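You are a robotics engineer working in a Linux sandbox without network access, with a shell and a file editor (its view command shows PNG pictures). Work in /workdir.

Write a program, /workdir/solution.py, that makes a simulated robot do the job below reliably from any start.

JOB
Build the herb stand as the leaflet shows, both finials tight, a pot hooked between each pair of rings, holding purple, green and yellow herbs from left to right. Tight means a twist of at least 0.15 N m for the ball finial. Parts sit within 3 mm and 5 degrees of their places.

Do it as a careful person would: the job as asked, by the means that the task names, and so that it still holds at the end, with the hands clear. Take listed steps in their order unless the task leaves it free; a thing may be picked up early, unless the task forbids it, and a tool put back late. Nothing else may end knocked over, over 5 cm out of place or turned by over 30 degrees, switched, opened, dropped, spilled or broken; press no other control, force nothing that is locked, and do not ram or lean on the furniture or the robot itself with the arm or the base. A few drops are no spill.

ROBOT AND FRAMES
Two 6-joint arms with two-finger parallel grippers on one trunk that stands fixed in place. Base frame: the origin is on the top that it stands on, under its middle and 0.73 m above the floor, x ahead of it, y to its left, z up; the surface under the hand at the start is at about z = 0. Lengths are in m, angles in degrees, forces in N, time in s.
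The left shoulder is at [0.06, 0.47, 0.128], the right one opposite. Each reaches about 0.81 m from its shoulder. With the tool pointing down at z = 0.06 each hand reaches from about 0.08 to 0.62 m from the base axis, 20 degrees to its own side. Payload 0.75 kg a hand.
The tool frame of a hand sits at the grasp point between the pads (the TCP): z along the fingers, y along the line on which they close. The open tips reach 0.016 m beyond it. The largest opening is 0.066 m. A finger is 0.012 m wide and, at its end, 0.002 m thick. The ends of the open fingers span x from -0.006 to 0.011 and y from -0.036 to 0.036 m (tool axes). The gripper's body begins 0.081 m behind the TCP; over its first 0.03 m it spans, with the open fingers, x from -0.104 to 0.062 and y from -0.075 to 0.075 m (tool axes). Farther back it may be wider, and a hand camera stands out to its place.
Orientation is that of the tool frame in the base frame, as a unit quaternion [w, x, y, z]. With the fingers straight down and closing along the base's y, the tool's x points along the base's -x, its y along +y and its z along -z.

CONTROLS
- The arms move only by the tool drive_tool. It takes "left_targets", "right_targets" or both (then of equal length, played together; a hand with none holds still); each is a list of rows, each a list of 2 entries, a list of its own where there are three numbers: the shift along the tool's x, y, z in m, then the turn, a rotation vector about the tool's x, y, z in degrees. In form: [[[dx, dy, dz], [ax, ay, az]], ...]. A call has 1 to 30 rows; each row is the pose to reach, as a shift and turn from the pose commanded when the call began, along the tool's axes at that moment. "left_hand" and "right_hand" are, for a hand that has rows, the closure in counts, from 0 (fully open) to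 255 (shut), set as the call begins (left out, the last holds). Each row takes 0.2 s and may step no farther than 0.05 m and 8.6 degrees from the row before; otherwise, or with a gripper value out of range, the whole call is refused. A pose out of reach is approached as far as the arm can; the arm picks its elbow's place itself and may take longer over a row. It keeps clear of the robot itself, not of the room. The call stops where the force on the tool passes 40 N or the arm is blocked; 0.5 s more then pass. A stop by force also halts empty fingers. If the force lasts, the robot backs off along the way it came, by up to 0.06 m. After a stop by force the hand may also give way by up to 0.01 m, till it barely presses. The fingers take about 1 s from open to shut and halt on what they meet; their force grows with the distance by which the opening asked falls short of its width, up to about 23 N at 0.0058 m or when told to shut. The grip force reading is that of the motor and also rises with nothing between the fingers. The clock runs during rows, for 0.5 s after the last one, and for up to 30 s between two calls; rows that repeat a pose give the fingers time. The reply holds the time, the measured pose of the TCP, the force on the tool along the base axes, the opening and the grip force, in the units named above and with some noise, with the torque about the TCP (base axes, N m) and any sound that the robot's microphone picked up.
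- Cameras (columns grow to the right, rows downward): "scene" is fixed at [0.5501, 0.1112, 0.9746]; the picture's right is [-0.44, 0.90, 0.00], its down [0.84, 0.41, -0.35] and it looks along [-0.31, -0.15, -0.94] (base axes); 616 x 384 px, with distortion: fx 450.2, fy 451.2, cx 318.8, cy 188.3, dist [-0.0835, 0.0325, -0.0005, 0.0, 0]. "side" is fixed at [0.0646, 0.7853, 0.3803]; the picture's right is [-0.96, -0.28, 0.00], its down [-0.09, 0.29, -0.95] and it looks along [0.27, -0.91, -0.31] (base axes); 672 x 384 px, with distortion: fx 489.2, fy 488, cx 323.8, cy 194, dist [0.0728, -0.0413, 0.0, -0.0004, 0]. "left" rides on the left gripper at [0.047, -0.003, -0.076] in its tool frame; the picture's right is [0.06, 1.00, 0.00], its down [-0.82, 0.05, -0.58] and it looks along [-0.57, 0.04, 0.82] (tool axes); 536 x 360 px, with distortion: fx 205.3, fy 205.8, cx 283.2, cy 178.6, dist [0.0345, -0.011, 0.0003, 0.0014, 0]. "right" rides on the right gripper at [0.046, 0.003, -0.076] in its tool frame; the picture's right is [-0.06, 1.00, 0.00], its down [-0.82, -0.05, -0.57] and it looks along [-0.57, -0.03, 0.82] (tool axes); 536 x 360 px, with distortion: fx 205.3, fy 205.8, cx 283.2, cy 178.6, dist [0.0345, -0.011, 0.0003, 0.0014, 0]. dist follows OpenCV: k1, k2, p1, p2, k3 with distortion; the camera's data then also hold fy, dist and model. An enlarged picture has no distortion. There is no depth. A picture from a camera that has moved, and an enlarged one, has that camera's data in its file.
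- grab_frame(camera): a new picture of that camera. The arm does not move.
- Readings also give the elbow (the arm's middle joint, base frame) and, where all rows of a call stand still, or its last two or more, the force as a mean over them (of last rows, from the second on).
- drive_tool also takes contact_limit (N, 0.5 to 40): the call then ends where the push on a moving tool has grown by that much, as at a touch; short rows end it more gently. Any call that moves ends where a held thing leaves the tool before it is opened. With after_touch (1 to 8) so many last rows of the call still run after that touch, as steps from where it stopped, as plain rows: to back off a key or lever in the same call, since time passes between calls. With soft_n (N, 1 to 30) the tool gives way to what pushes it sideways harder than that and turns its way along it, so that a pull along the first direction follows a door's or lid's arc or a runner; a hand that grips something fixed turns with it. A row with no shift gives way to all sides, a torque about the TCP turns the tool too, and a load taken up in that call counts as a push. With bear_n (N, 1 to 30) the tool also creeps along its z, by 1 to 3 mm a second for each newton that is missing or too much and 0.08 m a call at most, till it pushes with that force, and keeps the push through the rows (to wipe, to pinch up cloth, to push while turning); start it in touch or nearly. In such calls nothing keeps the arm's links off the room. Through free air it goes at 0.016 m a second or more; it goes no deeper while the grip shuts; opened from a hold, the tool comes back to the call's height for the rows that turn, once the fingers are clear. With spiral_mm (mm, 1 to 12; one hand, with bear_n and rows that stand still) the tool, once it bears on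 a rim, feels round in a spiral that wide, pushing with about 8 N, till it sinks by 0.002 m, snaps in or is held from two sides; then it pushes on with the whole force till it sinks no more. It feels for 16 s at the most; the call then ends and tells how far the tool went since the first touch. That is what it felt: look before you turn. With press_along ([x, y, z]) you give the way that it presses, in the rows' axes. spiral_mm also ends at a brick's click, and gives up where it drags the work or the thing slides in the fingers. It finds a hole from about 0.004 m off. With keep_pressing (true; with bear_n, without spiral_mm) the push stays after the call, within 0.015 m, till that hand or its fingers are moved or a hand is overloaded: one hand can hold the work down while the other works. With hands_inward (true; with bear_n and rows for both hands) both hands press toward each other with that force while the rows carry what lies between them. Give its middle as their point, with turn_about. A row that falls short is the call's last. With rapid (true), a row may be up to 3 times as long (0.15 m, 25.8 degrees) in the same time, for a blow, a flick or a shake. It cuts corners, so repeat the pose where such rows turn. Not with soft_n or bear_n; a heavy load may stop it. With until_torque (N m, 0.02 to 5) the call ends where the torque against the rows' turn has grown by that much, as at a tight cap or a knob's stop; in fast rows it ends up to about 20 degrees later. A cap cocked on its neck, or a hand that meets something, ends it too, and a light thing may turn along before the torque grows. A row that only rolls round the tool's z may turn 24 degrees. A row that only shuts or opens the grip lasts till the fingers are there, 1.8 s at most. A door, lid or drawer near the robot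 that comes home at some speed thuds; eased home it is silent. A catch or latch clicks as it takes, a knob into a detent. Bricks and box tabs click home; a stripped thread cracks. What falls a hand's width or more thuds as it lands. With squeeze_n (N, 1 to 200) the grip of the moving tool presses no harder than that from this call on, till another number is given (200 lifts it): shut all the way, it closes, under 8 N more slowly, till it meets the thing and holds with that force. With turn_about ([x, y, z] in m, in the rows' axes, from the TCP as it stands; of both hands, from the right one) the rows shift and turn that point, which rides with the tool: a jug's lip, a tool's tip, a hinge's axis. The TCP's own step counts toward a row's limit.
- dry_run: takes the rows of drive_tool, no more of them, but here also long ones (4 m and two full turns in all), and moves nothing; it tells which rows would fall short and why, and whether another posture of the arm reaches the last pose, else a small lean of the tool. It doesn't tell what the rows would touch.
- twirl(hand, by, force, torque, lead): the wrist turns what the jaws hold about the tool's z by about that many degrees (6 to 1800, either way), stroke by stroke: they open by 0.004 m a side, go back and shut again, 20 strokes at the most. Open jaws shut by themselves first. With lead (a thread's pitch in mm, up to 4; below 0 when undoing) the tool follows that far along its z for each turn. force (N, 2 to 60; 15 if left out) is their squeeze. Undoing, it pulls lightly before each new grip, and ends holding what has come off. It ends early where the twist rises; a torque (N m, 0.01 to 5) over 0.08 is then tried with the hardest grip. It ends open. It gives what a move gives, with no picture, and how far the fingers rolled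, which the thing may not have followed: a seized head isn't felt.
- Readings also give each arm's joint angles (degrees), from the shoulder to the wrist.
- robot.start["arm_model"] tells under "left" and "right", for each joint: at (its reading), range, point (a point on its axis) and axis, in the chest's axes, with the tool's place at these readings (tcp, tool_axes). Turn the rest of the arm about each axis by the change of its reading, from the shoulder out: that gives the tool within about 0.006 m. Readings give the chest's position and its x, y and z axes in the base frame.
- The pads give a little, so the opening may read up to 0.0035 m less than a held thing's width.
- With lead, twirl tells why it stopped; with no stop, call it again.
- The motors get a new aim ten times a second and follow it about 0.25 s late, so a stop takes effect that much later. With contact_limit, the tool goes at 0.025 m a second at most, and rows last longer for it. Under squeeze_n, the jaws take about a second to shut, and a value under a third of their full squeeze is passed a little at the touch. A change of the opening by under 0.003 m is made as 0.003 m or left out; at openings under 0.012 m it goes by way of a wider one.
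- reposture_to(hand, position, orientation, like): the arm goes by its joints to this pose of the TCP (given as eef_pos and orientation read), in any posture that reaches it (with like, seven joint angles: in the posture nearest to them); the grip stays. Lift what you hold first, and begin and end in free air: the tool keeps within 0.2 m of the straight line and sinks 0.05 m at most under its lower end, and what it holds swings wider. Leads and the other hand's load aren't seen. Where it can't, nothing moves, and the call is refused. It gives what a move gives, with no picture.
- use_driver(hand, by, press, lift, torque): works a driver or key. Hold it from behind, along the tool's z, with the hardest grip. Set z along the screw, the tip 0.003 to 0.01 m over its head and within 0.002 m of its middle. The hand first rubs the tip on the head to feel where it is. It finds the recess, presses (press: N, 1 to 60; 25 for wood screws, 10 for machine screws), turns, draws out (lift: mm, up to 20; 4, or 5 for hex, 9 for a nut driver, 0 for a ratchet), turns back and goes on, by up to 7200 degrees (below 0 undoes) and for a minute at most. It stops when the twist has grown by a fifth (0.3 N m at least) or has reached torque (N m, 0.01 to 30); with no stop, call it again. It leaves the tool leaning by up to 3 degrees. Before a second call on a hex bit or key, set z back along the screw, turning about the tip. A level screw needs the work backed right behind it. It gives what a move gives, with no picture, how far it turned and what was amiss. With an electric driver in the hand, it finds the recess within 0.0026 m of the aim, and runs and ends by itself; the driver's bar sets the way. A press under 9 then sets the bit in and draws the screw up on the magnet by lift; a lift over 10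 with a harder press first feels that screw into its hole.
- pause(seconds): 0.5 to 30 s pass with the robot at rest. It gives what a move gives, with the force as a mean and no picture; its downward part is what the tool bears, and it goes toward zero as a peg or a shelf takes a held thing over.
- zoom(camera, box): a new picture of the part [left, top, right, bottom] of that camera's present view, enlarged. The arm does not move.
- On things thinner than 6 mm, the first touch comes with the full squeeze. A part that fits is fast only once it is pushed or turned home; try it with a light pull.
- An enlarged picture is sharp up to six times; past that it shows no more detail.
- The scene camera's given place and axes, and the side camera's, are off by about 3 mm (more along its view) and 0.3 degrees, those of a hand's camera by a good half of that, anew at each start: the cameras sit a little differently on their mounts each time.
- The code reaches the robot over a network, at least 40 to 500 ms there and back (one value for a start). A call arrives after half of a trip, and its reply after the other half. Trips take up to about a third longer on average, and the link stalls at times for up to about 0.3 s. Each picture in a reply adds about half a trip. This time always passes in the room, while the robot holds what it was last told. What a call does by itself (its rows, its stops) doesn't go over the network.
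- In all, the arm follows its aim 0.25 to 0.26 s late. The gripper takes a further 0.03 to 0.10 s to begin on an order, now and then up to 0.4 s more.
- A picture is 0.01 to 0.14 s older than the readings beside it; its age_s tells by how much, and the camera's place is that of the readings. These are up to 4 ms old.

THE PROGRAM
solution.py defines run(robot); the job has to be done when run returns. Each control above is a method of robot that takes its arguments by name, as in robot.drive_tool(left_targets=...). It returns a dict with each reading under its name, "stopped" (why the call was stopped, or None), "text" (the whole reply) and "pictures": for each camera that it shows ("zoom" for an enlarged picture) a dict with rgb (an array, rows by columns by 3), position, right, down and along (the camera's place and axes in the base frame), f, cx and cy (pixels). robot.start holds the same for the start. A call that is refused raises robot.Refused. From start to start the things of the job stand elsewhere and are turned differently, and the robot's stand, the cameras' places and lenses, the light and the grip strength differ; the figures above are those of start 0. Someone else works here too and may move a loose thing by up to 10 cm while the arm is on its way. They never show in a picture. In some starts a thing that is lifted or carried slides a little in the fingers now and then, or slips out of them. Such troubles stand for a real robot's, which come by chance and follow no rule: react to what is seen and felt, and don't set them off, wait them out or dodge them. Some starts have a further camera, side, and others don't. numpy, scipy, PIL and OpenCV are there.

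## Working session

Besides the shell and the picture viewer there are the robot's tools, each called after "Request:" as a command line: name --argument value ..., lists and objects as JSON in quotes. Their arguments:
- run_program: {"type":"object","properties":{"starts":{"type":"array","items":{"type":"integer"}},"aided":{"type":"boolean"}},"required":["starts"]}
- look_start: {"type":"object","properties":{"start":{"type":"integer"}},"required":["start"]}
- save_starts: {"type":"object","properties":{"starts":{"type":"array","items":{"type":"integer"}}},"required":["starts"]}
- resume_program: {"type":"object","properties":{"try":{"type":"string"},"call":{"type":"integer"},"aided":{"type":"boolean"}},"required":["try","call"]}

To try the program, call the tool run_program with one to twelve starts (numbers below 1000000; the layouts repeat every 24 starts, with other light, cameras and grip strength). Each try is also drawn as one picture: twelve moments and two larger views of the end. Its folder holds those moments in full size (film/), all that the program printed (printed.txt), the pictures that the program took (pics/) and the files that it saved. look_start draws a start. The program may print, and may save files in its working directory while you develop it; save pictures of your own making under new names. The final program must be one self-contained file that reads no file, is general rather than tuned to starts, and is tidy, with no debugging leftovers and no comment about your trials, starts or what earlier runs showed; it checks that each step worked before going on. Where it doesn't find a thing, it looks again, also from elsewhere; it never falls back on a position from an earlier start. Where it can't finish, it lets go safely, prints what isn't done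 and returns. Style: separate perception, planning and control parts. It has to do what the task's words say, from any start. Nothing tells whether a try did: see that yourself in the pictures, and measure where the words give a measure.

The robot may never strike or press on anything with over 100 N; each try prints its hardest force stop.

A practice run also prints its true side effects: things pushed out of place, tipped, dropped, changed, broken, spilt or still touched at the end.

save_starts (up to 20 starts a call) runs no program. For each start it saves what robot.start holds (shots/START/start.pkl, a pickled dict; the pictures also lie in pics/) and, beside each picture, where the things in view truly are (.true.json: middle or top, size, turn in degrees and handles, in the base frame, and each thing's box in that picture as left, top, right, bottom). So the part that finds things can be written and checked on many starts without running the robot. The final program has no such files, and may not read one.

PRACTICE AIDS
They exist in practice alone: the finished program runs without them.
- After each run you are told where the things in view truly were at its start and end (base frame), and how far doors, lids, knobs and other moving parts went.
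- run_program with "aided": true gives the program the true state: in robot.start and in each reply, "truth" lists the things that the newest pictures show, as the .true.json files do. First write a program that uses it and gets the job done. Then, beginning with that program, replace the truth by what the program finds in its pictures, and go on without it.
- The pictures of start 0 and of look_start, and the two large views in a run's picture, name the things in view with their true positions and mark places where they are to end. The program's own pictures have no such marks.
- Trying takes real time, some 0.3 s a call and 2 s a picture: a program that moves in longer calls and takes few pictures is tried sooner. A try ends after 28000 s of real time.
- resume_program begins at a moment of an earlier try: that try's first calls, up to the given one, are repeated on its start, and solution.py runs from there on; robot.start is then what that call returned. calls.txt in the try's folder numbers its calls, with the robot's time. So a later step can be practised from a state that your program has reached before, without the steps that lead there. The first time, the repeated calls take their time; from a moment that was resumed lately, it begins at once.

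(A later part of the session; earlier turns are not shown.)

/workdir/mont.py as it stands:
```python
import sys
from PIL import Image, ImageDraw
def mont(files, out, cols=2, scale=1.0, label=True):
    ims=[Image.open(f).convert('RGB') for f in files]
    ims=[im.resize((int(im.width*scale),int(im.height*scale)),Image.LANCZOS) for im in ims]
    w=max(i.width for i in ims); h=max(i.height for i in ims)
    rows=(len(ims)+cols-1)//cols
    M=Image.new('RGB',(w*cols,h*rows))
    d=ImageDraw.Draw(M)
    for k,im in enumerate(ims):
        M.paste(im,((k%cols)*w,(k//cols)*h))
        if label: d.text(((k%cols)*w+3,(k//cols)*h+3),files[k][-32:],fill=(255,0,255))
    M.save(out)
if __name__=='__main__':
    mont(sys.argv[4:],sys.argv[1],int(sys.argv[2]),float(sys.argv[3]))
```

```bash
        self.robot, self.world, self.planner, self.name = robot, world, planner, name
        self.limb = world.limbs[name]
        self.command, self.wanted = self.limb.read, self.limb.q
        self.sag, self.drag = np.zeros(6), np.zeros(6)
        self.reply = robot.start

    @property
    def pose(self):
        return self.limb.hand.world

    def take(self, reply):
        self.reply = reply
        for hand, limb in self.world.limbs.items():
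            if f"{hand}_eef_pos" in reply:
                limb.note(tool_pose(reply, hand), reply[f"{hand}_finger_gap"])

    def resume(self):
        """Takes up the command anew after the robot has changed it by itself."""
        self.wanted = self.limb.q
        self.command = self.limb.kin.forward(self.wanted + self.sag + self.FRICTION * self.drag)
        if "is now the measured one" in self.reply["text"]:
            self.command = self.limb.read

    def run(self, path, learn=1.0, **options):
        """Plays joint readings as rows. Unless it presses on something, the arm's sag is learnt at the end."""
        aims = []
        for q in path:
            self.drag = np.clip(self.drag + (q - self.wanted) / 0.1, -1, 1)
            self.wanted = q
            aims.append(self.limb.kin.forward(q + self.sag + self.FRICTION * self.drag))
        if apart(self.command, aims[0])[0] > 0.045 or apart(self.command, aims[0])[1] > 8:
            aims[:1] = line(self.command, aims[0], 0.03)
        while aims:
            twists = [twist_to(self.command, aim) for aim in aims[:30]]
            twists = list(itertools.takewhile(lambda t: np.linalg.norm(t[3:]) < 150 * DEG, twists))
            rows = [[t[:3].tolist(), (t[3:] / DEG).tolist()] for t in twists]
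            self.take(self.robot.drive_tool(**{f"{self.name}_targets": rows}, **options))
            self.command, aims = aims[len(rows) - 1], aims[len(rows):]
            if self.reply["stopped"]:
                self.resume()
                break
        if self.limb.held is not None and self.limb.gap < self.limb.held.grasp.width * 0.4 - 0.0005:
            raise Slipped(f"the {self.limb.held.name} has left the {self.name} hand")
        if self.reply["stopped"]:
            raise Trouble(f"the {self.name} arm was stopped: {self.reply['stopped']}")
        if learn:
            self.sag = self.sag + learn * (self.wanted - self.limb.q)
            self.wanted = self.wanted + learn * (self.limb.q - self.wanted)

    def paced(self, legs, speed=0.03):
        """Rows along legs of joint readings, which slow down at the end of each leg."""
        rows = []
        for leg in legs:
            tools = self.limb.kin.forward(leg)
            steps = [apart(a, b) for a, b in zip(tools, tools[1:])]
            marks = np.cumsum([0] + [max(distance / speed, angle / 6, 1e-6) for distance, angle in steps])
            if marks[-1] > 0.01:
                count = math.ceil(marks[-1])
                at = np.linspace(0, marks[-1], count + 1)[1:]
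                at = np.r_[at[:-1], marks[-1] - np.array([0.45, 0.15, 0]) * marks[-1] / count]
                rows += list(np.array([np.interp(at, marks, joint) for joint in leg.T]).T)
        return rows or [legs[-1][-1]]

    def closure(self, gap):
        return {} if gap is None else {f"{self.name}_hand": int(round(255 * (1 - min(gap / WIDEST, 1))))}

    def travel(self, goal, gap=None, but=()):
        """Goes to a pose by a way that is clear of all things."""
        way = self.planner.way_to(self.name, goal, max(gap or 0, self.limb.gap), but)
        if way is None:
            raise Trouble(f"the {self.name} arm has no clear way")
        self.run(self.paced(way), **self.closure(gap))

    def slide(self, goal, speed=0.015, learn=1.0, **options):
        """Goes straight to a pose."""
        q = self.limb.joints_for(line(self.limb.true_pose(self.wanted), goal, 0.005))
        if self.limb.kin.slack(q[-1]) < min(-1, self.limb.kin.slack(self.wanted)):
            raise Trouble(f"the {self.name} arm can't reach that far")
        self.run(self.paced([np.vstack([self.wanted, q])], speed), learn, **options)

    def miss(self, goal, points):
        """How far points that ride with the tool are from where they would be at the goal; height counts less."""
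        return np.linalg.norm((apply(self.pose, points) - apply(goal, points)) * [1, 1, 0.3], axis=1).max()

    def settle(self, goal, points, tolerance, back=Z):
        """Comes to a pose again and again from the same side, for friction's sake, till the points are in place."""
        for attempt in range(7):
            q = self.limb.joints_for(goal)
            away = self.limb.joints_for(shifted(goal, back * 0.004)) - q
            away = np.where(away < 0, -1, 1) * np.clip(np.abs(away), 0.25, 2)
            self.run([q + away * share for share in (1, 1, 0.6, 0.25, 0, 0)], 1.0 if attempt < 2 else 0.6)
            if self.miss(goal, points) < tolerance:
                break

    def grip(self, gap, **options):
        """Opens or shuts the fingers where the hand is."""
        self.run([self.wanted] * 5, 0, **self.closure(gap), **options)
E
cat > src/i_job.py <<'E'

# ======================================================================================
# The job
# ======================================================================================

KIT = {POSTS: 2, PLATES: 1, SQUARE_RAILS: 1, ROUND_RAILS: 1, POTS: 3, HERBS: 3, FINIALS: 2}


class Seat:
    """Where a part belongs. gates are the heights above that place at which it has to pass an opening."""

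    def __init__(self, name, kind, where, gates, mates=(), aside=0.0, tolerance=0.3):
        self.name, self.kind, self.where, self.mates = name, kind, where, list(mates)
        self.gates, self.aside, self.tolerance = [g * MM for g in gates], aside * MM, tolerance * MM
        self.part = None

    def place(self):
        top = self.gates[0] + 0.012
        return Place(self.where(), [Z * top + X * self.aside, Z * top / 2], self.kind is FINIALS)


class Job:
    def __init__(self, robot):
        self.robot, self.world = robot, World(robot.start)
        self.eyes, self.planner = Eyes(robot, self.world), Planner(self.world)
        self.arms = {hand: Arm(robot, self.world, self.planner, hand) for hand in HANDS}

    # ---- finding things

    def park(self, hand):
        goal = pose((0.34, SIDE[hand] * 0.45, 0.3), pointing_down())
        if apart(self.arms[hand].pose, goal)[0] > 0.04:
            self.arms[hand].travel(goal, WIDEST)

    def over(self, x, y, z, yaw=0.0, lean=0.0):
        return self.world.board.world @ pose((x, y, z), pointing_down(yaw, lean))

    def survey(self):
        world, eyes = self.world, self.eyes
        eyes.find_mounts()
        for hand in HANDS:
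            self.park(hand)
        if not eyes.find_board("scene"):
            raise Trouble("the foot is not to be seen")
        view = eyes.shoot("scene")
        eyes.find_leaflet([view])
        homes = [(POSTS, (HOLDER_X, s * HOLDER_Y, BOARD_TOP)) for s in BOTH] + [(PLATES, (PLATE_HOLDER_X, 0, BOARD_TOP))]
        for kind, home in homes:
            guess = world.board.world @ pose(np.array(home) * MM)
            part, share = recognise([eyes.shoot("scene", apply(guess, kind.shape.points))], kind, [guess], world.bodies())
            if share > 0.5:
                world.parts.append(part)
        for kind, count in KIT.items():
            rail = kind in (SQUARE_RAILS, ROUND_RAILS)
            if len(world.of_kind(kind)) < count:
                near = apply(world.board.world, (-0.125 if rail else 0, 0, 0))
                eyes.spot("scene", view, kind, count - len(world.of_kind(kind)), near, 0.13 if rail else 0.7)
        for hand in HANDS:
            s = SIDE[hand]
            for goal in (self.over(-0.08, s * 0.14, 0.23), self.over(-0.03, s * 0.2, 0.24, -s * 90, s * 0)):
                self.arms[hand].travel(goal)
                eyes.look([hand])
            self.park(hand)
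E
cat > dev/harness.py <<'E'

# ---------------- dev harness (never in the final file) ----------------
import pickle, sys, os, time, glob, traceback, json, io
np.set_printoptions(linewidth=200, suppress=True, precision=2)
CONF = json.load(open('/workdir/dev/conf.json'))
_SHARED = {}
def _shared():
    if not _SHARED:
        for n, v in list(globals().items()):
            if isinstance(v, (Shape, Kind)): _SHARED[n] = v
            if isinstance(v, Kind):
                for i, g in enumerate(v.grasps): _SHARED[f'{n}.g{i}'] = g
        for s in BOTH: _SHARED[f'FINGER{s}'] = FINGERS[s]
        for n, v in list(globals().items()):
            if isinstance(v, type) and v.__module__ == Node.__module__: _SHARED['class ' + n] = v
    return _SHARED
def dump(obj, path):
    ids = {id(v): k for k, v in _shared().items()}
    class P(pickle.Pickler):
        def persistent_id(self, o):
            if isinstance(o, Spy): return 'robot'
            return ids.get(id(o))
    with open(path, 'wb') as f: P(f, 2).dump(obj)
def load(path, robot=None):
    class U(pickle.Unpickler):
        def persistent_load(self, k): return robot if k == 'robot' else _shared()[k]
    return U(open(path, 'rb')).load()
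class Spy:
    def __init__(s, robot):
        s.r, s.start, s.n, s.log, s.truth, s.t = robot, robot.start, 0, [], robot.start.get('truth'), robot.start.get('t', 0)
        s.Refused = robot.Refused; s.real = {}
    def __getattr__(s, name):
        def call(**kw):
            t0 = time.time(); r = getattr(s.r, name)(**kw); s.n += 1; s.real[name] = s.real.get(name, 0) + time.time() - t0
            s.t = r.get('t', s.t)
            rec = dict(r)
            if r.get('pictures'):
                rec['pictures'] = {c: dict(p, rgb=cv2.imencode('.png', np.asarray(p['rgb']), [cv2.IMWRITE_PNG_COMPRESSION, 1])[1]) for c, p in r['pictures'].items()}
            s.log.append((s.n, name, kw, rec))
            if r.get('stopped') or name not in ('drive_tool', 'zoom', 'grab_frame') or 'sound' in r.get('text', ''):
                txt = ' | '.join(l for l in r.get('text', '').split('\n') if not l.startswith(('left_', 'right_', 'chest', 't:', 'left joints', 'right joints')))
                print(f'   [{s.n}] {name}: {txt[:420]}')
            return r
        return call
class Replay(Spy):
    def __init__(s, log, n):
        s.all = {e[0]: e for e in log}; s.n = n; s.Refused = KeyError; s.t = 0; s.truth = None; s.real = {}
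    def __getattr__(s, name):
        def call(**kw):
            s.n += 1; _, was, _, r = s.all[s.n]
            assert was == name, f'replay diverged at {s.n}: {was} vs {name}'
            r = dict(r)
            if r.get('pictures'): r['pictures'] = {c: dict(p, rgb=cv2.imdecode(p['rgb'], 1)) for c, p in r['pictures'].items()}
            return r
        return call
def overlay(fit, k=0, scale=1.0):
    v = fit.views[k]; im = cv2.resize((255 * (v.rgb / 255) ** .7).astype(np.uint8), None, fx=scale, fy=scale, interpolation=cv2.INTER_CUBIC); n = 0
    for o in getattr(fit, 'outlines', []):
        m = len(o.points)
        if o.view is v:
            for p, l, t in zip(v.project(o._world()[0])[0], fit.left[n:n + m], fit.trust[n:n + m]):
                cv2.circle(im, tuple(np.round(((p + .5) * scale - .5) * 8).astype(int)), 8, (0, 255, 0) if (t > .25 and abs(l) < 1.2) else (255, 0, 0), -1, cv2.LINE_AA, 3)
        n += m
    return im
def fmt(t):
    return f'{np.round(t[:3, 3] * 1000, 1)} r{np.round(rotvec(t[:3, :3]) / DEG, 1)}'
OUT = ['.']; LASTFIT = [None]; SPY = [None]
_refine = Fit.refine
def _refine2(self, *a, **k):
    LASTFIT[0] = self; return _refine(self, *a, **k)
Fit.refine = _refine2
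def save_fit(fit, tag):
    os.makedirs(OUT[0] + '/ov', exist_ok=True)
    for k in range(len(fit.views)): cv2.imwrite(f'{OUT[0]}/ov/{SPY[0].n:03d}_{tag}{k}.jpg', overlay(fit, k)[..., ::-1], [cv2.IMWRITE_JPEG_QUALITY, 90])
_look = Eyes.look
def _look2(self, hands, focus=(), close_up=None, **kw):
    h0 = {h: self.world.limbs[h].hand.world for h in hands}; p0 = {p: p.local for p in focus}; LASTFIT[0] = None
    seen = _look(self, hands, focus, close_up, **kw); fit = LASTFIT[0]
    s = f'   [{SPY[0].n}] look'
    for h in hands: s += f' {h[0]} d%.1f/%.2f' % (apart(h0[h], self.world.limbs[h].hand.world)[0] * 1000, apart(h0[h], self.world.limbs[h].hand.world)[1])
    if fit is not None:
        s += f' marks {fit.share([self.world.board, self.world.foot]):.2f}'
        for p in focus: s += f' | {p.name} ' + (f'{fit.share([p]):.2f}/{fit.expected.get(p)} d%.1f/%.1f' % (np.linalg.norm(apply(p0[p], p.shape.middle) - apply(p.local, p.shape.middle)) * 1000, apart(p0[p], p.local)[1]) if p in seen else 'UNSEEN')
        save_fit(fit, 'look')
    print(s); return seen
Eyes.look = _look2
_recognise = recognise
def recognise(views, kind, guesses, bodies, *a, **k):
    part, share = _recognise(views, kind, guesses, bodies, *a, **k)
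    if kind is not POTS or len(guesses) < 6:
        print(f'   [{SPY[0].n}] recognise {kind.name} {share:.2f}', '' if part is None else f'{np.round(part.middle * 1000)} tilt {angle_between(part.world[:3, 2], Z):.0f} head {heading(part.world[:3, 0]):.0f}')
        if part is not None:
            cov = part.cov; part.cov = spread(.001, .001); save_fit(Fit(views, bodies + [part], [part], [part]).refine((2,)), 'rec'); part.cov = cov
    return part, share
exec(open('/workdir/dev/script.py').read())
def run(robot):
    spy = Spy(robot); SPY[0] = spy; t0 = time.time(); job = None; first = 0
    try:
        if robot.start.get('t', 0) > 0.5 or not robot.start.get('arm_model') or CONF.get('force_resume'):
            job, first, spy.n = load(CONF['resume'], spy); print('resumed', CONF['resume'])
        else:
            job = Job(spy)
        script(job, spy, first)
    except Exception:
        traceback.print_exc(file=sys.stdout)
    finally:
        pickle.dump(spy.log, open('log.pkl', 'wb'))
        print(f'calls {spy.n} t {spy.t} real {time.time() - t0:.0f}', {k: round(v) for k, v in spy.real.items()})
def checkpoint(job, k):
    if OUT[0] == '.': dump((job, k, SPY[0].n), f'ck{k:02d}_{SPY[0].n}.pkl')
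E
cat > dev/script.py <<'E'
def compare(job, spy):
    w = job.world
    if not spy.truth: return
    T = {t['name']: t for t in spy.truth}; f = np.array(T['herb stand foot']['centre']) * [1, 1, 0]; off = w.board.world[:3, 3] - f
    print('anchor off', off * 1000, heading(w.board.world[:3, 0]), 'leaflet', None if w.leaflet is None else (w.leaflet.world[:2, 3] - off[:2] - T['leaflet']['centre'][:2]) * 1000)
    for p in w.parts:
        t = min(spy.truth, key=lambda t: np.linalg.norm(p.middle - off - t['centre']))
        print('  ', p.name, '~', t['name'], np.round((p.middle - off - t['centre']) * 1000, 1), 'yaw', round(wrap(heading(p.world[:3, 0]) - t['yaw'] - 90)) if p.kind in (POTS, SQUARE_RAILS, ROUND_RAILS) else '', 'tilt', round(angle_between(p.world[:3, 2], Z)), t['tilt'], {k: round(v, 2) for k, v in (getattr(p, 'bloom', None) or {}).items()} or '')
def script(job, spy, first):
    checkpoint(job, 0)
    job.survey()
    checkpoint(job, 1)
    compare(job, spy)
    for h, l in job.world.limbs.items(): print(h, l.error[:6], l.error[6:15] * 1000, job.arms[h].sag)
E
echo '{}' > dev/conf.json
cat > build.sh <<'E'
#!/bin/bash
cd /workdir
if [ "$1" = final ]; then cat src/*.py > solution.py; else cat src/*.py dev/harness.py > solution.py; fi
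python3 -c "import ast;ast.parse(open('/workdir/solution.py').read())" && wc -l solution.py
E
chmod +x build.sh; ./build.sh; python3 dev/t4.py 0 6 7 | cut -c1-170
```

```text
1556 solution.py
0 foot [(0.6, array([-10.,   5.]), 0), (0.48, array([-13., -46.]), 0), (0.47, array([17., -5.]), 168)] 1.77
   square rail 1.23 0.47:0/0 0.44:0/5 0.41:x 0.41:x 0.40:x 0.39:x 0.28:x 0.25:x 0.24:x 0.24:x 0.21:x
   round rail 1.8 0.51:0/2 0.45:x 0.45:0/4 0.41:x 0.31:x 0.30:x 0.27:x 0.25:x 0.25:x 0.25:x 0.24:x
   pot 0.01 0.73:1/1 0.57:x 0.51:0/3 0.50:x 0.49:x 0.48:x 0.43:x 0.43:x 0.41:x 0.38:x 0.37:x 0.33:x 0.32:x 0.28:x
   bunch 0.19 0.52:0/11 0.48:1/3 0.48:xL 0.43:1/9L 0.42:0/16L 0.34:xL 0.34:xL 0.33:xL 0.31:xL 0.31:xL 0.31:xL 0.30:xL 0.30:xL 0.29:xL
   finial 0.15 0.68:xL 0.67:xL 0.67:xL 0.65:xL 0.65:xL 0.64:x 0.64:xL 0.63:xL 0.63:xL 0.63:xL 0.63:xL 0.63:xL 0.62:1/0 0.61:xL
6 foot [(0.72, array([16.,  3.]), 0), (0.47, array([ 10., -60.]), 0), (0.44, array([48.,  2.]), 174)] 0.77
   square rail 1.08 0.54:0/2 0.51:x 0.41:x 0.38:x 0.37:x 0.35:x 0.35:x 0.34:x 0.24:x 0.22:x 0.22:x
   round rail 1.72 0.60:0/0 0.52:0/0 0.39:x 0.38:x 0.38:x 0.37:x 0.36:x 0.33:x 0.32:x
   pot 0.02 0.66:1/4 0.60:0/5 0.57:2/8 0.43:x 0.42:x 0.42:x 0.38:x 0.36:x 0.36:x 0.36:x 0.34:x 0.30:x 0.29:x
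   bunch 0.14 0.81:2/6 0.58:2/21L 0.48:2/2L 0.47:xL 0.41:2/4L 0.36:xL 0.35:xL 0.34:xL 0.33:xL 0.32:xL 0.32:xL 0.32:xL 0.32:xL 0.30:2/14L
   finial 0.12 0.77:0/1 0.75:xL 0.73:xL 0.72:xL 0.72:xL 0.72:1/0 0.68:xL 0.66:xL 0.65:0/0L 0.65:xL 0.64:0/0L 0.64:x 0.64:1/2L 0.63:0/2L
7 foot [(0.79, array([-2., -1.]), 0), (0.45, array([26., -4.]), 174), (0.41, array([-1., 48.]), 18)] 1.24
   square rail 1.25 0.71:0/1 0.55:0/1 0.49:x 0.48:x 0.47:x 0.46:x 0.45:x 0.42:x 0.39:x 0.35:x 0.27:x 0.26:x 0.26:x 0.26:x
   round rail 1.86 0.70:x 0.53:0/1 0.50:0/1 0.50:x 0.46:x 0.44:x 0.44:x 0.43:x 0.41:x 0.33:x 0.28:x 0.27:x 0.24:x 0.24:x
   pot 0.02 0.76:0/16 0.68:2/0 0.67:1/3 0.52:x 0.44:x 0.42:x 0.37:x 0.36:x 0.36:x 0.33:x 0.30:x 0.26:x 0.21:x
   bunch 0.18 0.77:2/4L 0.70:1/3 0.59:x 0.57:2/0L 0.50:1/11L 0.44:xL 0.38:1/8L 0.36:xL 0.35:xL 0.34:xL 0.34:xL 0.34:xL 0.34:xL 0.33:xL
   finial 0.13 0.84:0/1 0.80:1/1 0.75:xL 0.74:xL 0.74:1/1L 0.74:1/1L 0.72:x 0.72:0/2L 0.72:xL 0.71:1/3L 0.71:0/2L 0.71:xL 0.71:0/1L 0.71:xL
```

Request:
run_program --starts '[0,6,7]' --aided true

```text
start 0: the program ran to its end; ended at 49 s after 43 calls; force stops 0; side effects: none; picture: runs/009_start0/film.png
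truly, at the start (base frame, m): name plate middle [0.425, 0.017, 0.026], turned -90.0 degrees; square post middle [0.39, -0.208, 0.086], turned -90.0 degrees; square rail middle [0.214, 0.017, 0.026], turned -90.0 degrees; hanging pot middle [0.37, 0.321, 0.049], turned -69.0 degrees; round rail middle [0.156, 0.017, 0.024], turned -90.0 degrees; purple lavender bunch middle [0.142, -0.242, 0.06], turned 77.0 degrees; yellow camomile bunch middle [0.403, -0.287, 0.06], turned -136.0 degrees; hanging pot middle [0.261, 0.337, 0.049], turned -90.0 degrees; green basil bunch middle [0.229, -0.338, 0.06], turned -76.0 degrees; square post middle [0.39, 0.242, 0.086], turned -90.0 degrees; hanging pot middle [0.216, 0.242, 0.049], turned -90.0 degrees; ball finial middle [0.316, 0.257, 0.021], turned 81.0 degrees; ball finial middle [0.31, -0.208, 0.027], turned -90.0 degrees; herb stand foot middle [0.31, 0.017, 0.032], turned -90.0 degrees; white work board middle [0.29, 0.017, 0.017], turned -90.0 degrees; leaflet middle [0.59, -0.017, 0.133], turned -90.0 degrees
truly, at the end (base frame, m): name plate middle [0.425, 0.017, 0.026], turned -90.0 degrees; square post middle [0.39, -0.208, 0.086], turned -90.0 degrees; square rail middle [0.214, 0.017, 0.026], turned -90.0 degrees; hanging pot middle [0.37, 0.321, 0.049], turned -69.0 degrees; round rail middle [0.156, 0.017, 0.024], turned -90.0 degrees; purple lavender bunch middle [0.142, -0.242, 0.06], turned 77.0 degrees; yellow camomile bunch middle [0.403, -0.287, 0.06], turned -136.0 degrees; hanging pot middle [0.261, 0.337, 0.049], turned -90.0 degrees; green basil bunch middle [0.229, -0.338, 0.06], turned -76.0 degrees; square post middle [0.39, 0.242, 0.086], turned -90.0 degrees; hanging pot middle [0.216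, 0.242, 0.049], turned -90.0 degrees; ball finial middle [0.316, 0.257, 0.021], turned 81.0 degrees; ball finial middle [0.31, -0.208, 0.027], turned -90.0 degrees
   [5] recognise post 0.57 [381. 241.  86.] tilt 1 head -1
   [6] recognise post 0.64 [ 380. -207.   86.] tilt 0 head -1
   [7] recognise name plate 1.00 [415.  17.  26.] tilt 0 head -0
   [8] recognise square rail 0.00 
   [9] recognise square rail 0.00 
   [10] recognise square rail 0.00 
   [11] recognise square rail 0.00 
   [12] recognise square rail 0.00 
   [13] recognise round rail 0.00 
   [14] recognise round rail 0.00 
   [15] recognise round rail 0.00 
   [16] recognise round rail 0.00 
   [17] recognise round rail 0.00 
   [18] recognise pot 0.00 
   [19] recognise pot 0.00 
   [20] recognise pot 0.00 
   [21] recognise pot 0.00 
   [22] recognise pot 0.00 
   [23] recognise pot 0.00 
   [24] recognise pot 0.00 
   [25] recognise herb 0.00 
   [26] recognise herb 0.00 
   [27] recognise herb 0.00 
   [28] recognise herb 0.00 
   [29] recognise herb 0.00 
   [30] recognise herb 0.00 
   [31] recognise herb 0.00 
   [32] recognise finial 0.68 [306. 256.  22.] tilt 85 head 179
   [33] recognise finial 0.87 [ 299. -208.   27.] tilt 0 head 0
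   [35] look l d8.0/3.73 marks 0.86
   [37] look l d0.6/0.05 marks 0.88
   [40] look r d12.1/2.89 marks 0.81
   [42] look r d1.9/0.31 marks 0.86
anchor off [-10.81  -1.06   0.  ] -0.07847360777653349 leaflet [-0.51 -1.08]
   post ~ square post [1.5 0.1 0.2] yaw  tilt 1 0 
   post ~ square post [1.  1.7 0.2] yaw  tilt 0 0 
   name plate ~ name plate [ 0.8  0.8 -0.4] yaw  tilt 0 0 
   finial ~ ball finial [1.  0.3 0.9] yaw  tilt 85 87 
   finial ~ ball finial [ 0.3  1.1 -0.4] yaw  tilt 0 0 
left [ 0.87  0.13  0.1  -1.44  2.   -1.79] [-1.93 -0.2   0.27  0.13 -0.05 -0.07  0.    0.   -0.01] [ 0.66  0.27 -0.65 -0.39  0.16  0.38]
right [-0.59 -0.07  0.06  2.04  2.13  0.19] [-3.03 -2.51  0.34  0.41  0.63 -0.09  0.02  0.01 -0.  ] [ 0.8  -0.07 -0.33 -0.65  0.01  0.72]
calls 43 t 48.7 real 71 {'drive_tool': 20, 'grab_frame': 6, 'zoom': 25}

start 6: the program ran to its end; ended at 52 s after 40 calls; force stops 0; side effects: none; picture: runs/009_start6/film.png
truly, at the start (base frame, m): name plate middle [0.375, -0.033, 0.026], turned -90.0 degrees; square post middle [0.34, -0.258, 0.086], turned -90.0 degrees; square rail middle [0.164, -0.033, 0.026], turned -90.0 degrees; hanging pot middle [0.326, 0.287, 0.049], turned -90.0 degrees; round rail middle [0.106, -0.033, 0.024], turned -90.0 degrees; purple lavender bunch middle [0.494, -0.341, 0.022], turned 82.0 degrees; yellow camomile bunch middle [0.221, -0.487, 0.022], turned -179.0 degrees; hanging pot middle [0.211, 0.287, 0.049], turned -90.0 degrees; green basil bunch middle [0.203, -0.268, 0.06], turned 120.0 degrees; square post middle [0.34, 0.192, 0.086], turned -90.0 degrees; hanging pot middle [0.166, 0.192, 0.049], turned -90.0 degrees; ball finial middle [0.26, 0.192, 0.027], turned -90.0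 degrees; ball finial middle [0.26, -0.258, 0.027], turned -90.0 degrees; leaflet middle [0.524, 0.02, 0.133], turned -93.0 degrees; herb stand foot middle [0.26, -0.033, 0.032], turned -90.0 degrees; white work board middle [0.24, -0.033, 0.017], turned -90.0 degrees
truly, at the end (base frame, m): name plate middle [0.375, -0.033, 0.026], turned -90.0 degrees; square post middle [0.34, -0.258, 0.086], turned -90.0 degrees; square rail middle [0.164, -0.033, 0.026], turned -90.0 degrees; hanging pot middle [0.326, 0.287, 0.049], turned -90.0 degrees; round rail middle [0.106, -0.033, 0.024], turned -90.0 degrees; purple lavender bunch middle [0.494, -0.341, 0.022], turned 82.0 degrees; yellow camomile bunch middle [0.221, -0.487, 0.022], turned -179.0 degrees; hanging pot middle [0.211, 0.287, 0.049], turned -90.0 degrees; green basil bunch middle [0.203, -0.268, 0.06], turned 120.0 degrees; square post middle [0.34, 0.192, 0.086], turned -90.0 degrees; hanging pot middle [0.166, 0.192, 0.049], turned -90.0 degrees; ball finial middle [0.26, 0.192, 0.027], turned -90.0 degrees; ball finial middle [0.26, -0.258, 0.027], turned -90.0 degrees
   [5] recognise post 0.63 [347. 190.  86.] tilt 0 head -0
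   [6] recognise post 0.83 [ 345. -261.   86.] tilt 1 head -2
   [7] recognise name plate 0.98 [382. -35.  26.] tilt 1 head -0
   [8] recognise square rail 0.00 
   [9] recognise square rail 0.00 
   [10] recognise square rail 0.00 
   [11] recognise square rail 0.00 
   [12] recognise square rail 0.00 
   [13] recognise round rail 0.00 
   [14] recognise round rail 0.00 
   [15] recognise round rail 0.00 
   [16] recognise round rail 0.00 
   [17] recognise round rail 0.00 
   [18] recognise pot 0.31 [ 496. -341.   41.] tilt 1 head 154
   [19] recognise pot 0.93 [334. 285.  49.] tilt 0 head -0
   [20] recognise pot 0.90 [219. 286.  49.] tilt 0 head -0
   [21] recognise pot 0.91 [173. 191.  50.] tilt 1 head 0
   [22] recognise herb 0.56 [ 209. -270.   60.] tilt 1 head 0
   [23] recognise herb 0.45 [ 226. -490.   22.] tilt 86 head -80
   [24] recognise herb 0.61 [ 497. -343.   23.] tilt 85 head -0
   [25] recognise herb 0.68 [ 210. -272.   60.] tilt 4 head 0
   [26] recognise herb 0.26 [ 226. -440.   22.] tilt 86 head 60
   [27] recognise herb 0.00 
   [28] recognise herb 0.00 
   [29] recognise finial 0.93 [ 265. -260.   27.] tilt 0 head -0
   [30] recognise finial 0.95 [268. 190.  27.] tilt 0 head -0
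   [32] look l d4.8/2.09 marks 0.89
   [34] look l d0.7/0.22 marks 0.94
   [37] look r d9.5/3.98 marks 0.90
   [39] look r d2.1/0.13 marks 0.90
anchor off [ 6.97 -0.29  0.  ] -0.27329785289631886 leaflet [ 1.6  -0.55]
   post ~ square post [ 0.2 -1.9  0.1] yaw  tilt 0 0 
   post ~ square post [-1.8 -2.6  0. ] yaw  tilt 1 0 
   name plate ~ name plate [-0.3 -1.9 -0.3] yaw  tilt 1 0 
   pot ~ hanging pot [ 0.9 -1.4  0.2] yaw 0 tilt 0 0 
   pot ~ hanging pot [ 0.6 -1.2  0.4] yaw 0 tilt 0 0 
   pot ~ hanging pot [ 0.  -0.8  0.5] yaw 0 tilt 1 0 
   herb ~ purple lavender bunch [-3.6 -1.4  0.7] yaw  tilt 85 88 {'purple': 0.2, 'yellow': 0.0}
   herb ~ green basil bunch [ 0.5 -3.4 -0.4] yaw  tilt 4 0 {'purple': 0.0, 'yellow': 0.02}
   finial ~ ball finial [-1.6 -1.4 -0.5] yaw  tilt 0 0 
   finial ~ ball finial [ 0.7 -1.3 -0.5] yaw  tilt 0 0 
left [-0.12  0.01 -0.04  0.41 -0.56 -1.92] [ 4.77  1.23 -0.   -0.04  0.13  0.   -0.    0.   -0.  ] [ 1.    0.54 -0.79 -0.77  0.23  0.58]
right [-0.57 -0.27 -0.15  2.49 -2.62  0.36] [-2.65 -2.99 -0.37  0.19  0.42  0.09  0.01  0.01  0.  ] [ 0.78  0.14 -0.45 -0.68  0.01  0.43]
calls 40 t 52.3 real 79 {'drive_tool': 21, 'grab_frame': 6, 'zoom': 27}

start 7: the program ran to its end; ended at 50 s after 46 calls; force stops 0; side effects: none; picture: runs/009_start7/film.png
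truly, at the start (base frame, m): name plate middle [0.425, 0.017, 0.026], turned -90.0 degrees; square post middle [0.39, -0.208, 0.086], turned -90.0 degrees; square rail middle [0.214, 0.017, 0.026], turned -90.0 degrees; hanging pot middle [0.374, 0.318, 0.049], turned 25.0 degrees; round rail middle [0.156, 0.017, 0.024], turned -90.0 degrees; purple lavender bunch middle [0.438, -0.283, 0.06], turned 9.0 degrees; yellow camomile bunch middle [0.206, -0.287, 0.06], turned -158.0 degrees; hanging pot middle [0.261, 0.337, 0.049], turned -90.0 degrees; green basil bunch middle [0.035, -0.272, 0.022], turned -85.0 degrees; square post middle [0.39, 0.242, 0.086], turned -90.0 degrees; hanging pot middle [0.216, 0.242, 0.049], turned -90.0 degrees; ball finial middle [0.31, 0.242, 0.027], turned -90.0 degrees; ball finial middle [0.31, -0.208, 0.027], turned -90.0 degrees; herb stand foot middle [0.31, 0.017, 0.032], turned -90.0 degrees; white work board middle [0.29, 0.017, 0.017], turned -90.0 degrees; leaflet middle [0.563, -0.018, 0.133], turned -91.0 degrees
truly, at the end (base frame, m): name plate middle [0.425, 0.017, 0.026], turned -90.0 degrees; square post middle [0.39, -0.208, 0.086], turned -90.0 degrees; square rail middle [0.214, 0.017, 0.026], turned -90.0 degrees; hanging pot middle [0.374, 0.318, 0.049], turned 25.0 degrees; round rail middle [0.156, 0.017, 0.024], turned -90.0 degrees; purple lavender bunch middle [0.438, -0.283, 0.06], turned 9.0 degrees; yellow camomile bunch middle [0.206, -0.287, 0.06], turned -158.0 degrees; hanging pot middle [0.261, 0.337, 0.049], turned -90.0 degrees; green basil bunch middle [0.035, -0.272, 0.022], turned -85.0 degrees; square post middle [0.39, 0.242, 0.086], turned -90.0 degrees; hanging pot middle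 [0.216, 0.242, 0.049], turned -90.0 degrees; ball finial middle [0.31, 0.242, 0.027], turned -90.0 degrees; ball finial middle [0.31, -0.208, 0.027], turned -90.0 degrees
   [5] recognise post 0.68 [384. 238.  86.] tilt 0 head 1
   [6] recognise post 0.80 [ 391. -213.   86.] tilt 4 head 0
   [7] recognise name plate 1.00 [422.  14.  25.] tilt 0 head 0
   [8] recognise square rail 0.00 
   [9] recognise square rail 0.00 
   [10] recognise square rail 0.00 
   [11] recognise square rail 0.00 
   [12] recognise square rail 0.00 
   [13] recognise round rail 0.00 
   [14] recognise round rail 0.00 
   [15] recognise round rail 0.00 
   [16] recognise round rail 0.00 
   [17] recognise round rail 0.00 
   [18] recognise pot 0.00 
   [19] recognise pot 0.00 
   [20] recognise pot 0.00 
   [21] recognise pot 0.00 
   [22] recognise pot 0.00 
   [23] recognise pot 0.00 
   [24] recognise pot 0.00 
   [25] recognise herb 0.23 [   0. -267.   51.] tilt 1 head -0
   [26] recognise herb 0.58 [ 445. -291.   52.] tilt 2 head 0
   [27] recognise herb 0.55 [ 204. -293.   60.] tilt 2 head 0
   [28] recognise herb 0.28 [   0. -267.   51.] tilt 1 head 0
   [29] recognise herb 0.16 [386. 297.  30.] tilt 86 head -100
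   [30] recognise herb 0.14 [381. 313.  59.] tilt 1 head -0
   [31] recognise herb 0.56 [ 204. -293.   60.] tilt 2 head 0
   [32] recognise finial 0.93 [ 307. -212.   27.] tilt 1 head 0
   [33] recognise finial 0.23 [211. 264.  21.] tilt 83 head 0
   [34] recognise finial 0.39 [208. 154.  21.] tilt 83 head 90
   [35] recognise finial 0.31 [268. 347.  21.] tilt 83 head -120
   [36] recognise finial 0.95 [305. 238.  27.] tilt 0 head -0
   [38] look l d3.6/3.70 marks 0.86
   [40] look l d1.3/0.22 marks 0.92
   [43] look r d11.8/3.84 marks 0.84
   [45] look r d1.9/0.13 marks 0.90
anchor off [-2.99 -3.09  0.  ] 0.3015078301005182 leaflet [1.87 1.07]
   post ~ square post [-2.5 -0.6 -0. ] yaw  tilt 0 0 
   post ~ square post [ 3.5 -1.6 -0.4] yaw  tilt 4 0 
   name plate ~ name plate [-0.4 -0.4 -0.7] yaw  tilt 0 0 
   finial ~ ball finial [ 0.2 -1.  -0.5] yaw  tilt 1 0 
   finial ~ ball finial [-2.3 -0.8 -0.5] yaw  tilt 0 0 
left [ 0.97  0.24  0.16 -3.56  0.62  1.06] [-2.96 -6.19 -0.13 -0.38  0.05  0.04 -0.01 -0.   -0.01] [ 0.62  0.04 -0.54 -0.58  0.13  0.48]
right [ 0.05 -0.4  -0.05  1.8  -2.68 -0.92] [-7.97 -6.74 -0.62  0.21  0.63  0.15  0.01  0.01  0.01] [ 0.68  0.08 -0.33 -0.88  0.17  0.56]
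calls 46 t 49.6 real 76 {'drive_tool': 20, 'grab_frame': 7, 'zoom': 30}
```

```bash
cd /workdir; python3 mont.py v/m.png 4 0.75 runs/009_start6/ov/{005,019,022,023,024,029}_rec0.jpg runs/009_start7/ov/{006,026,027}_rec0.jpg runs/009_start0/ov/032_rec0.jpg runs/009_start0/pics/00[34]_scene.png
```

```text
(no output)
```

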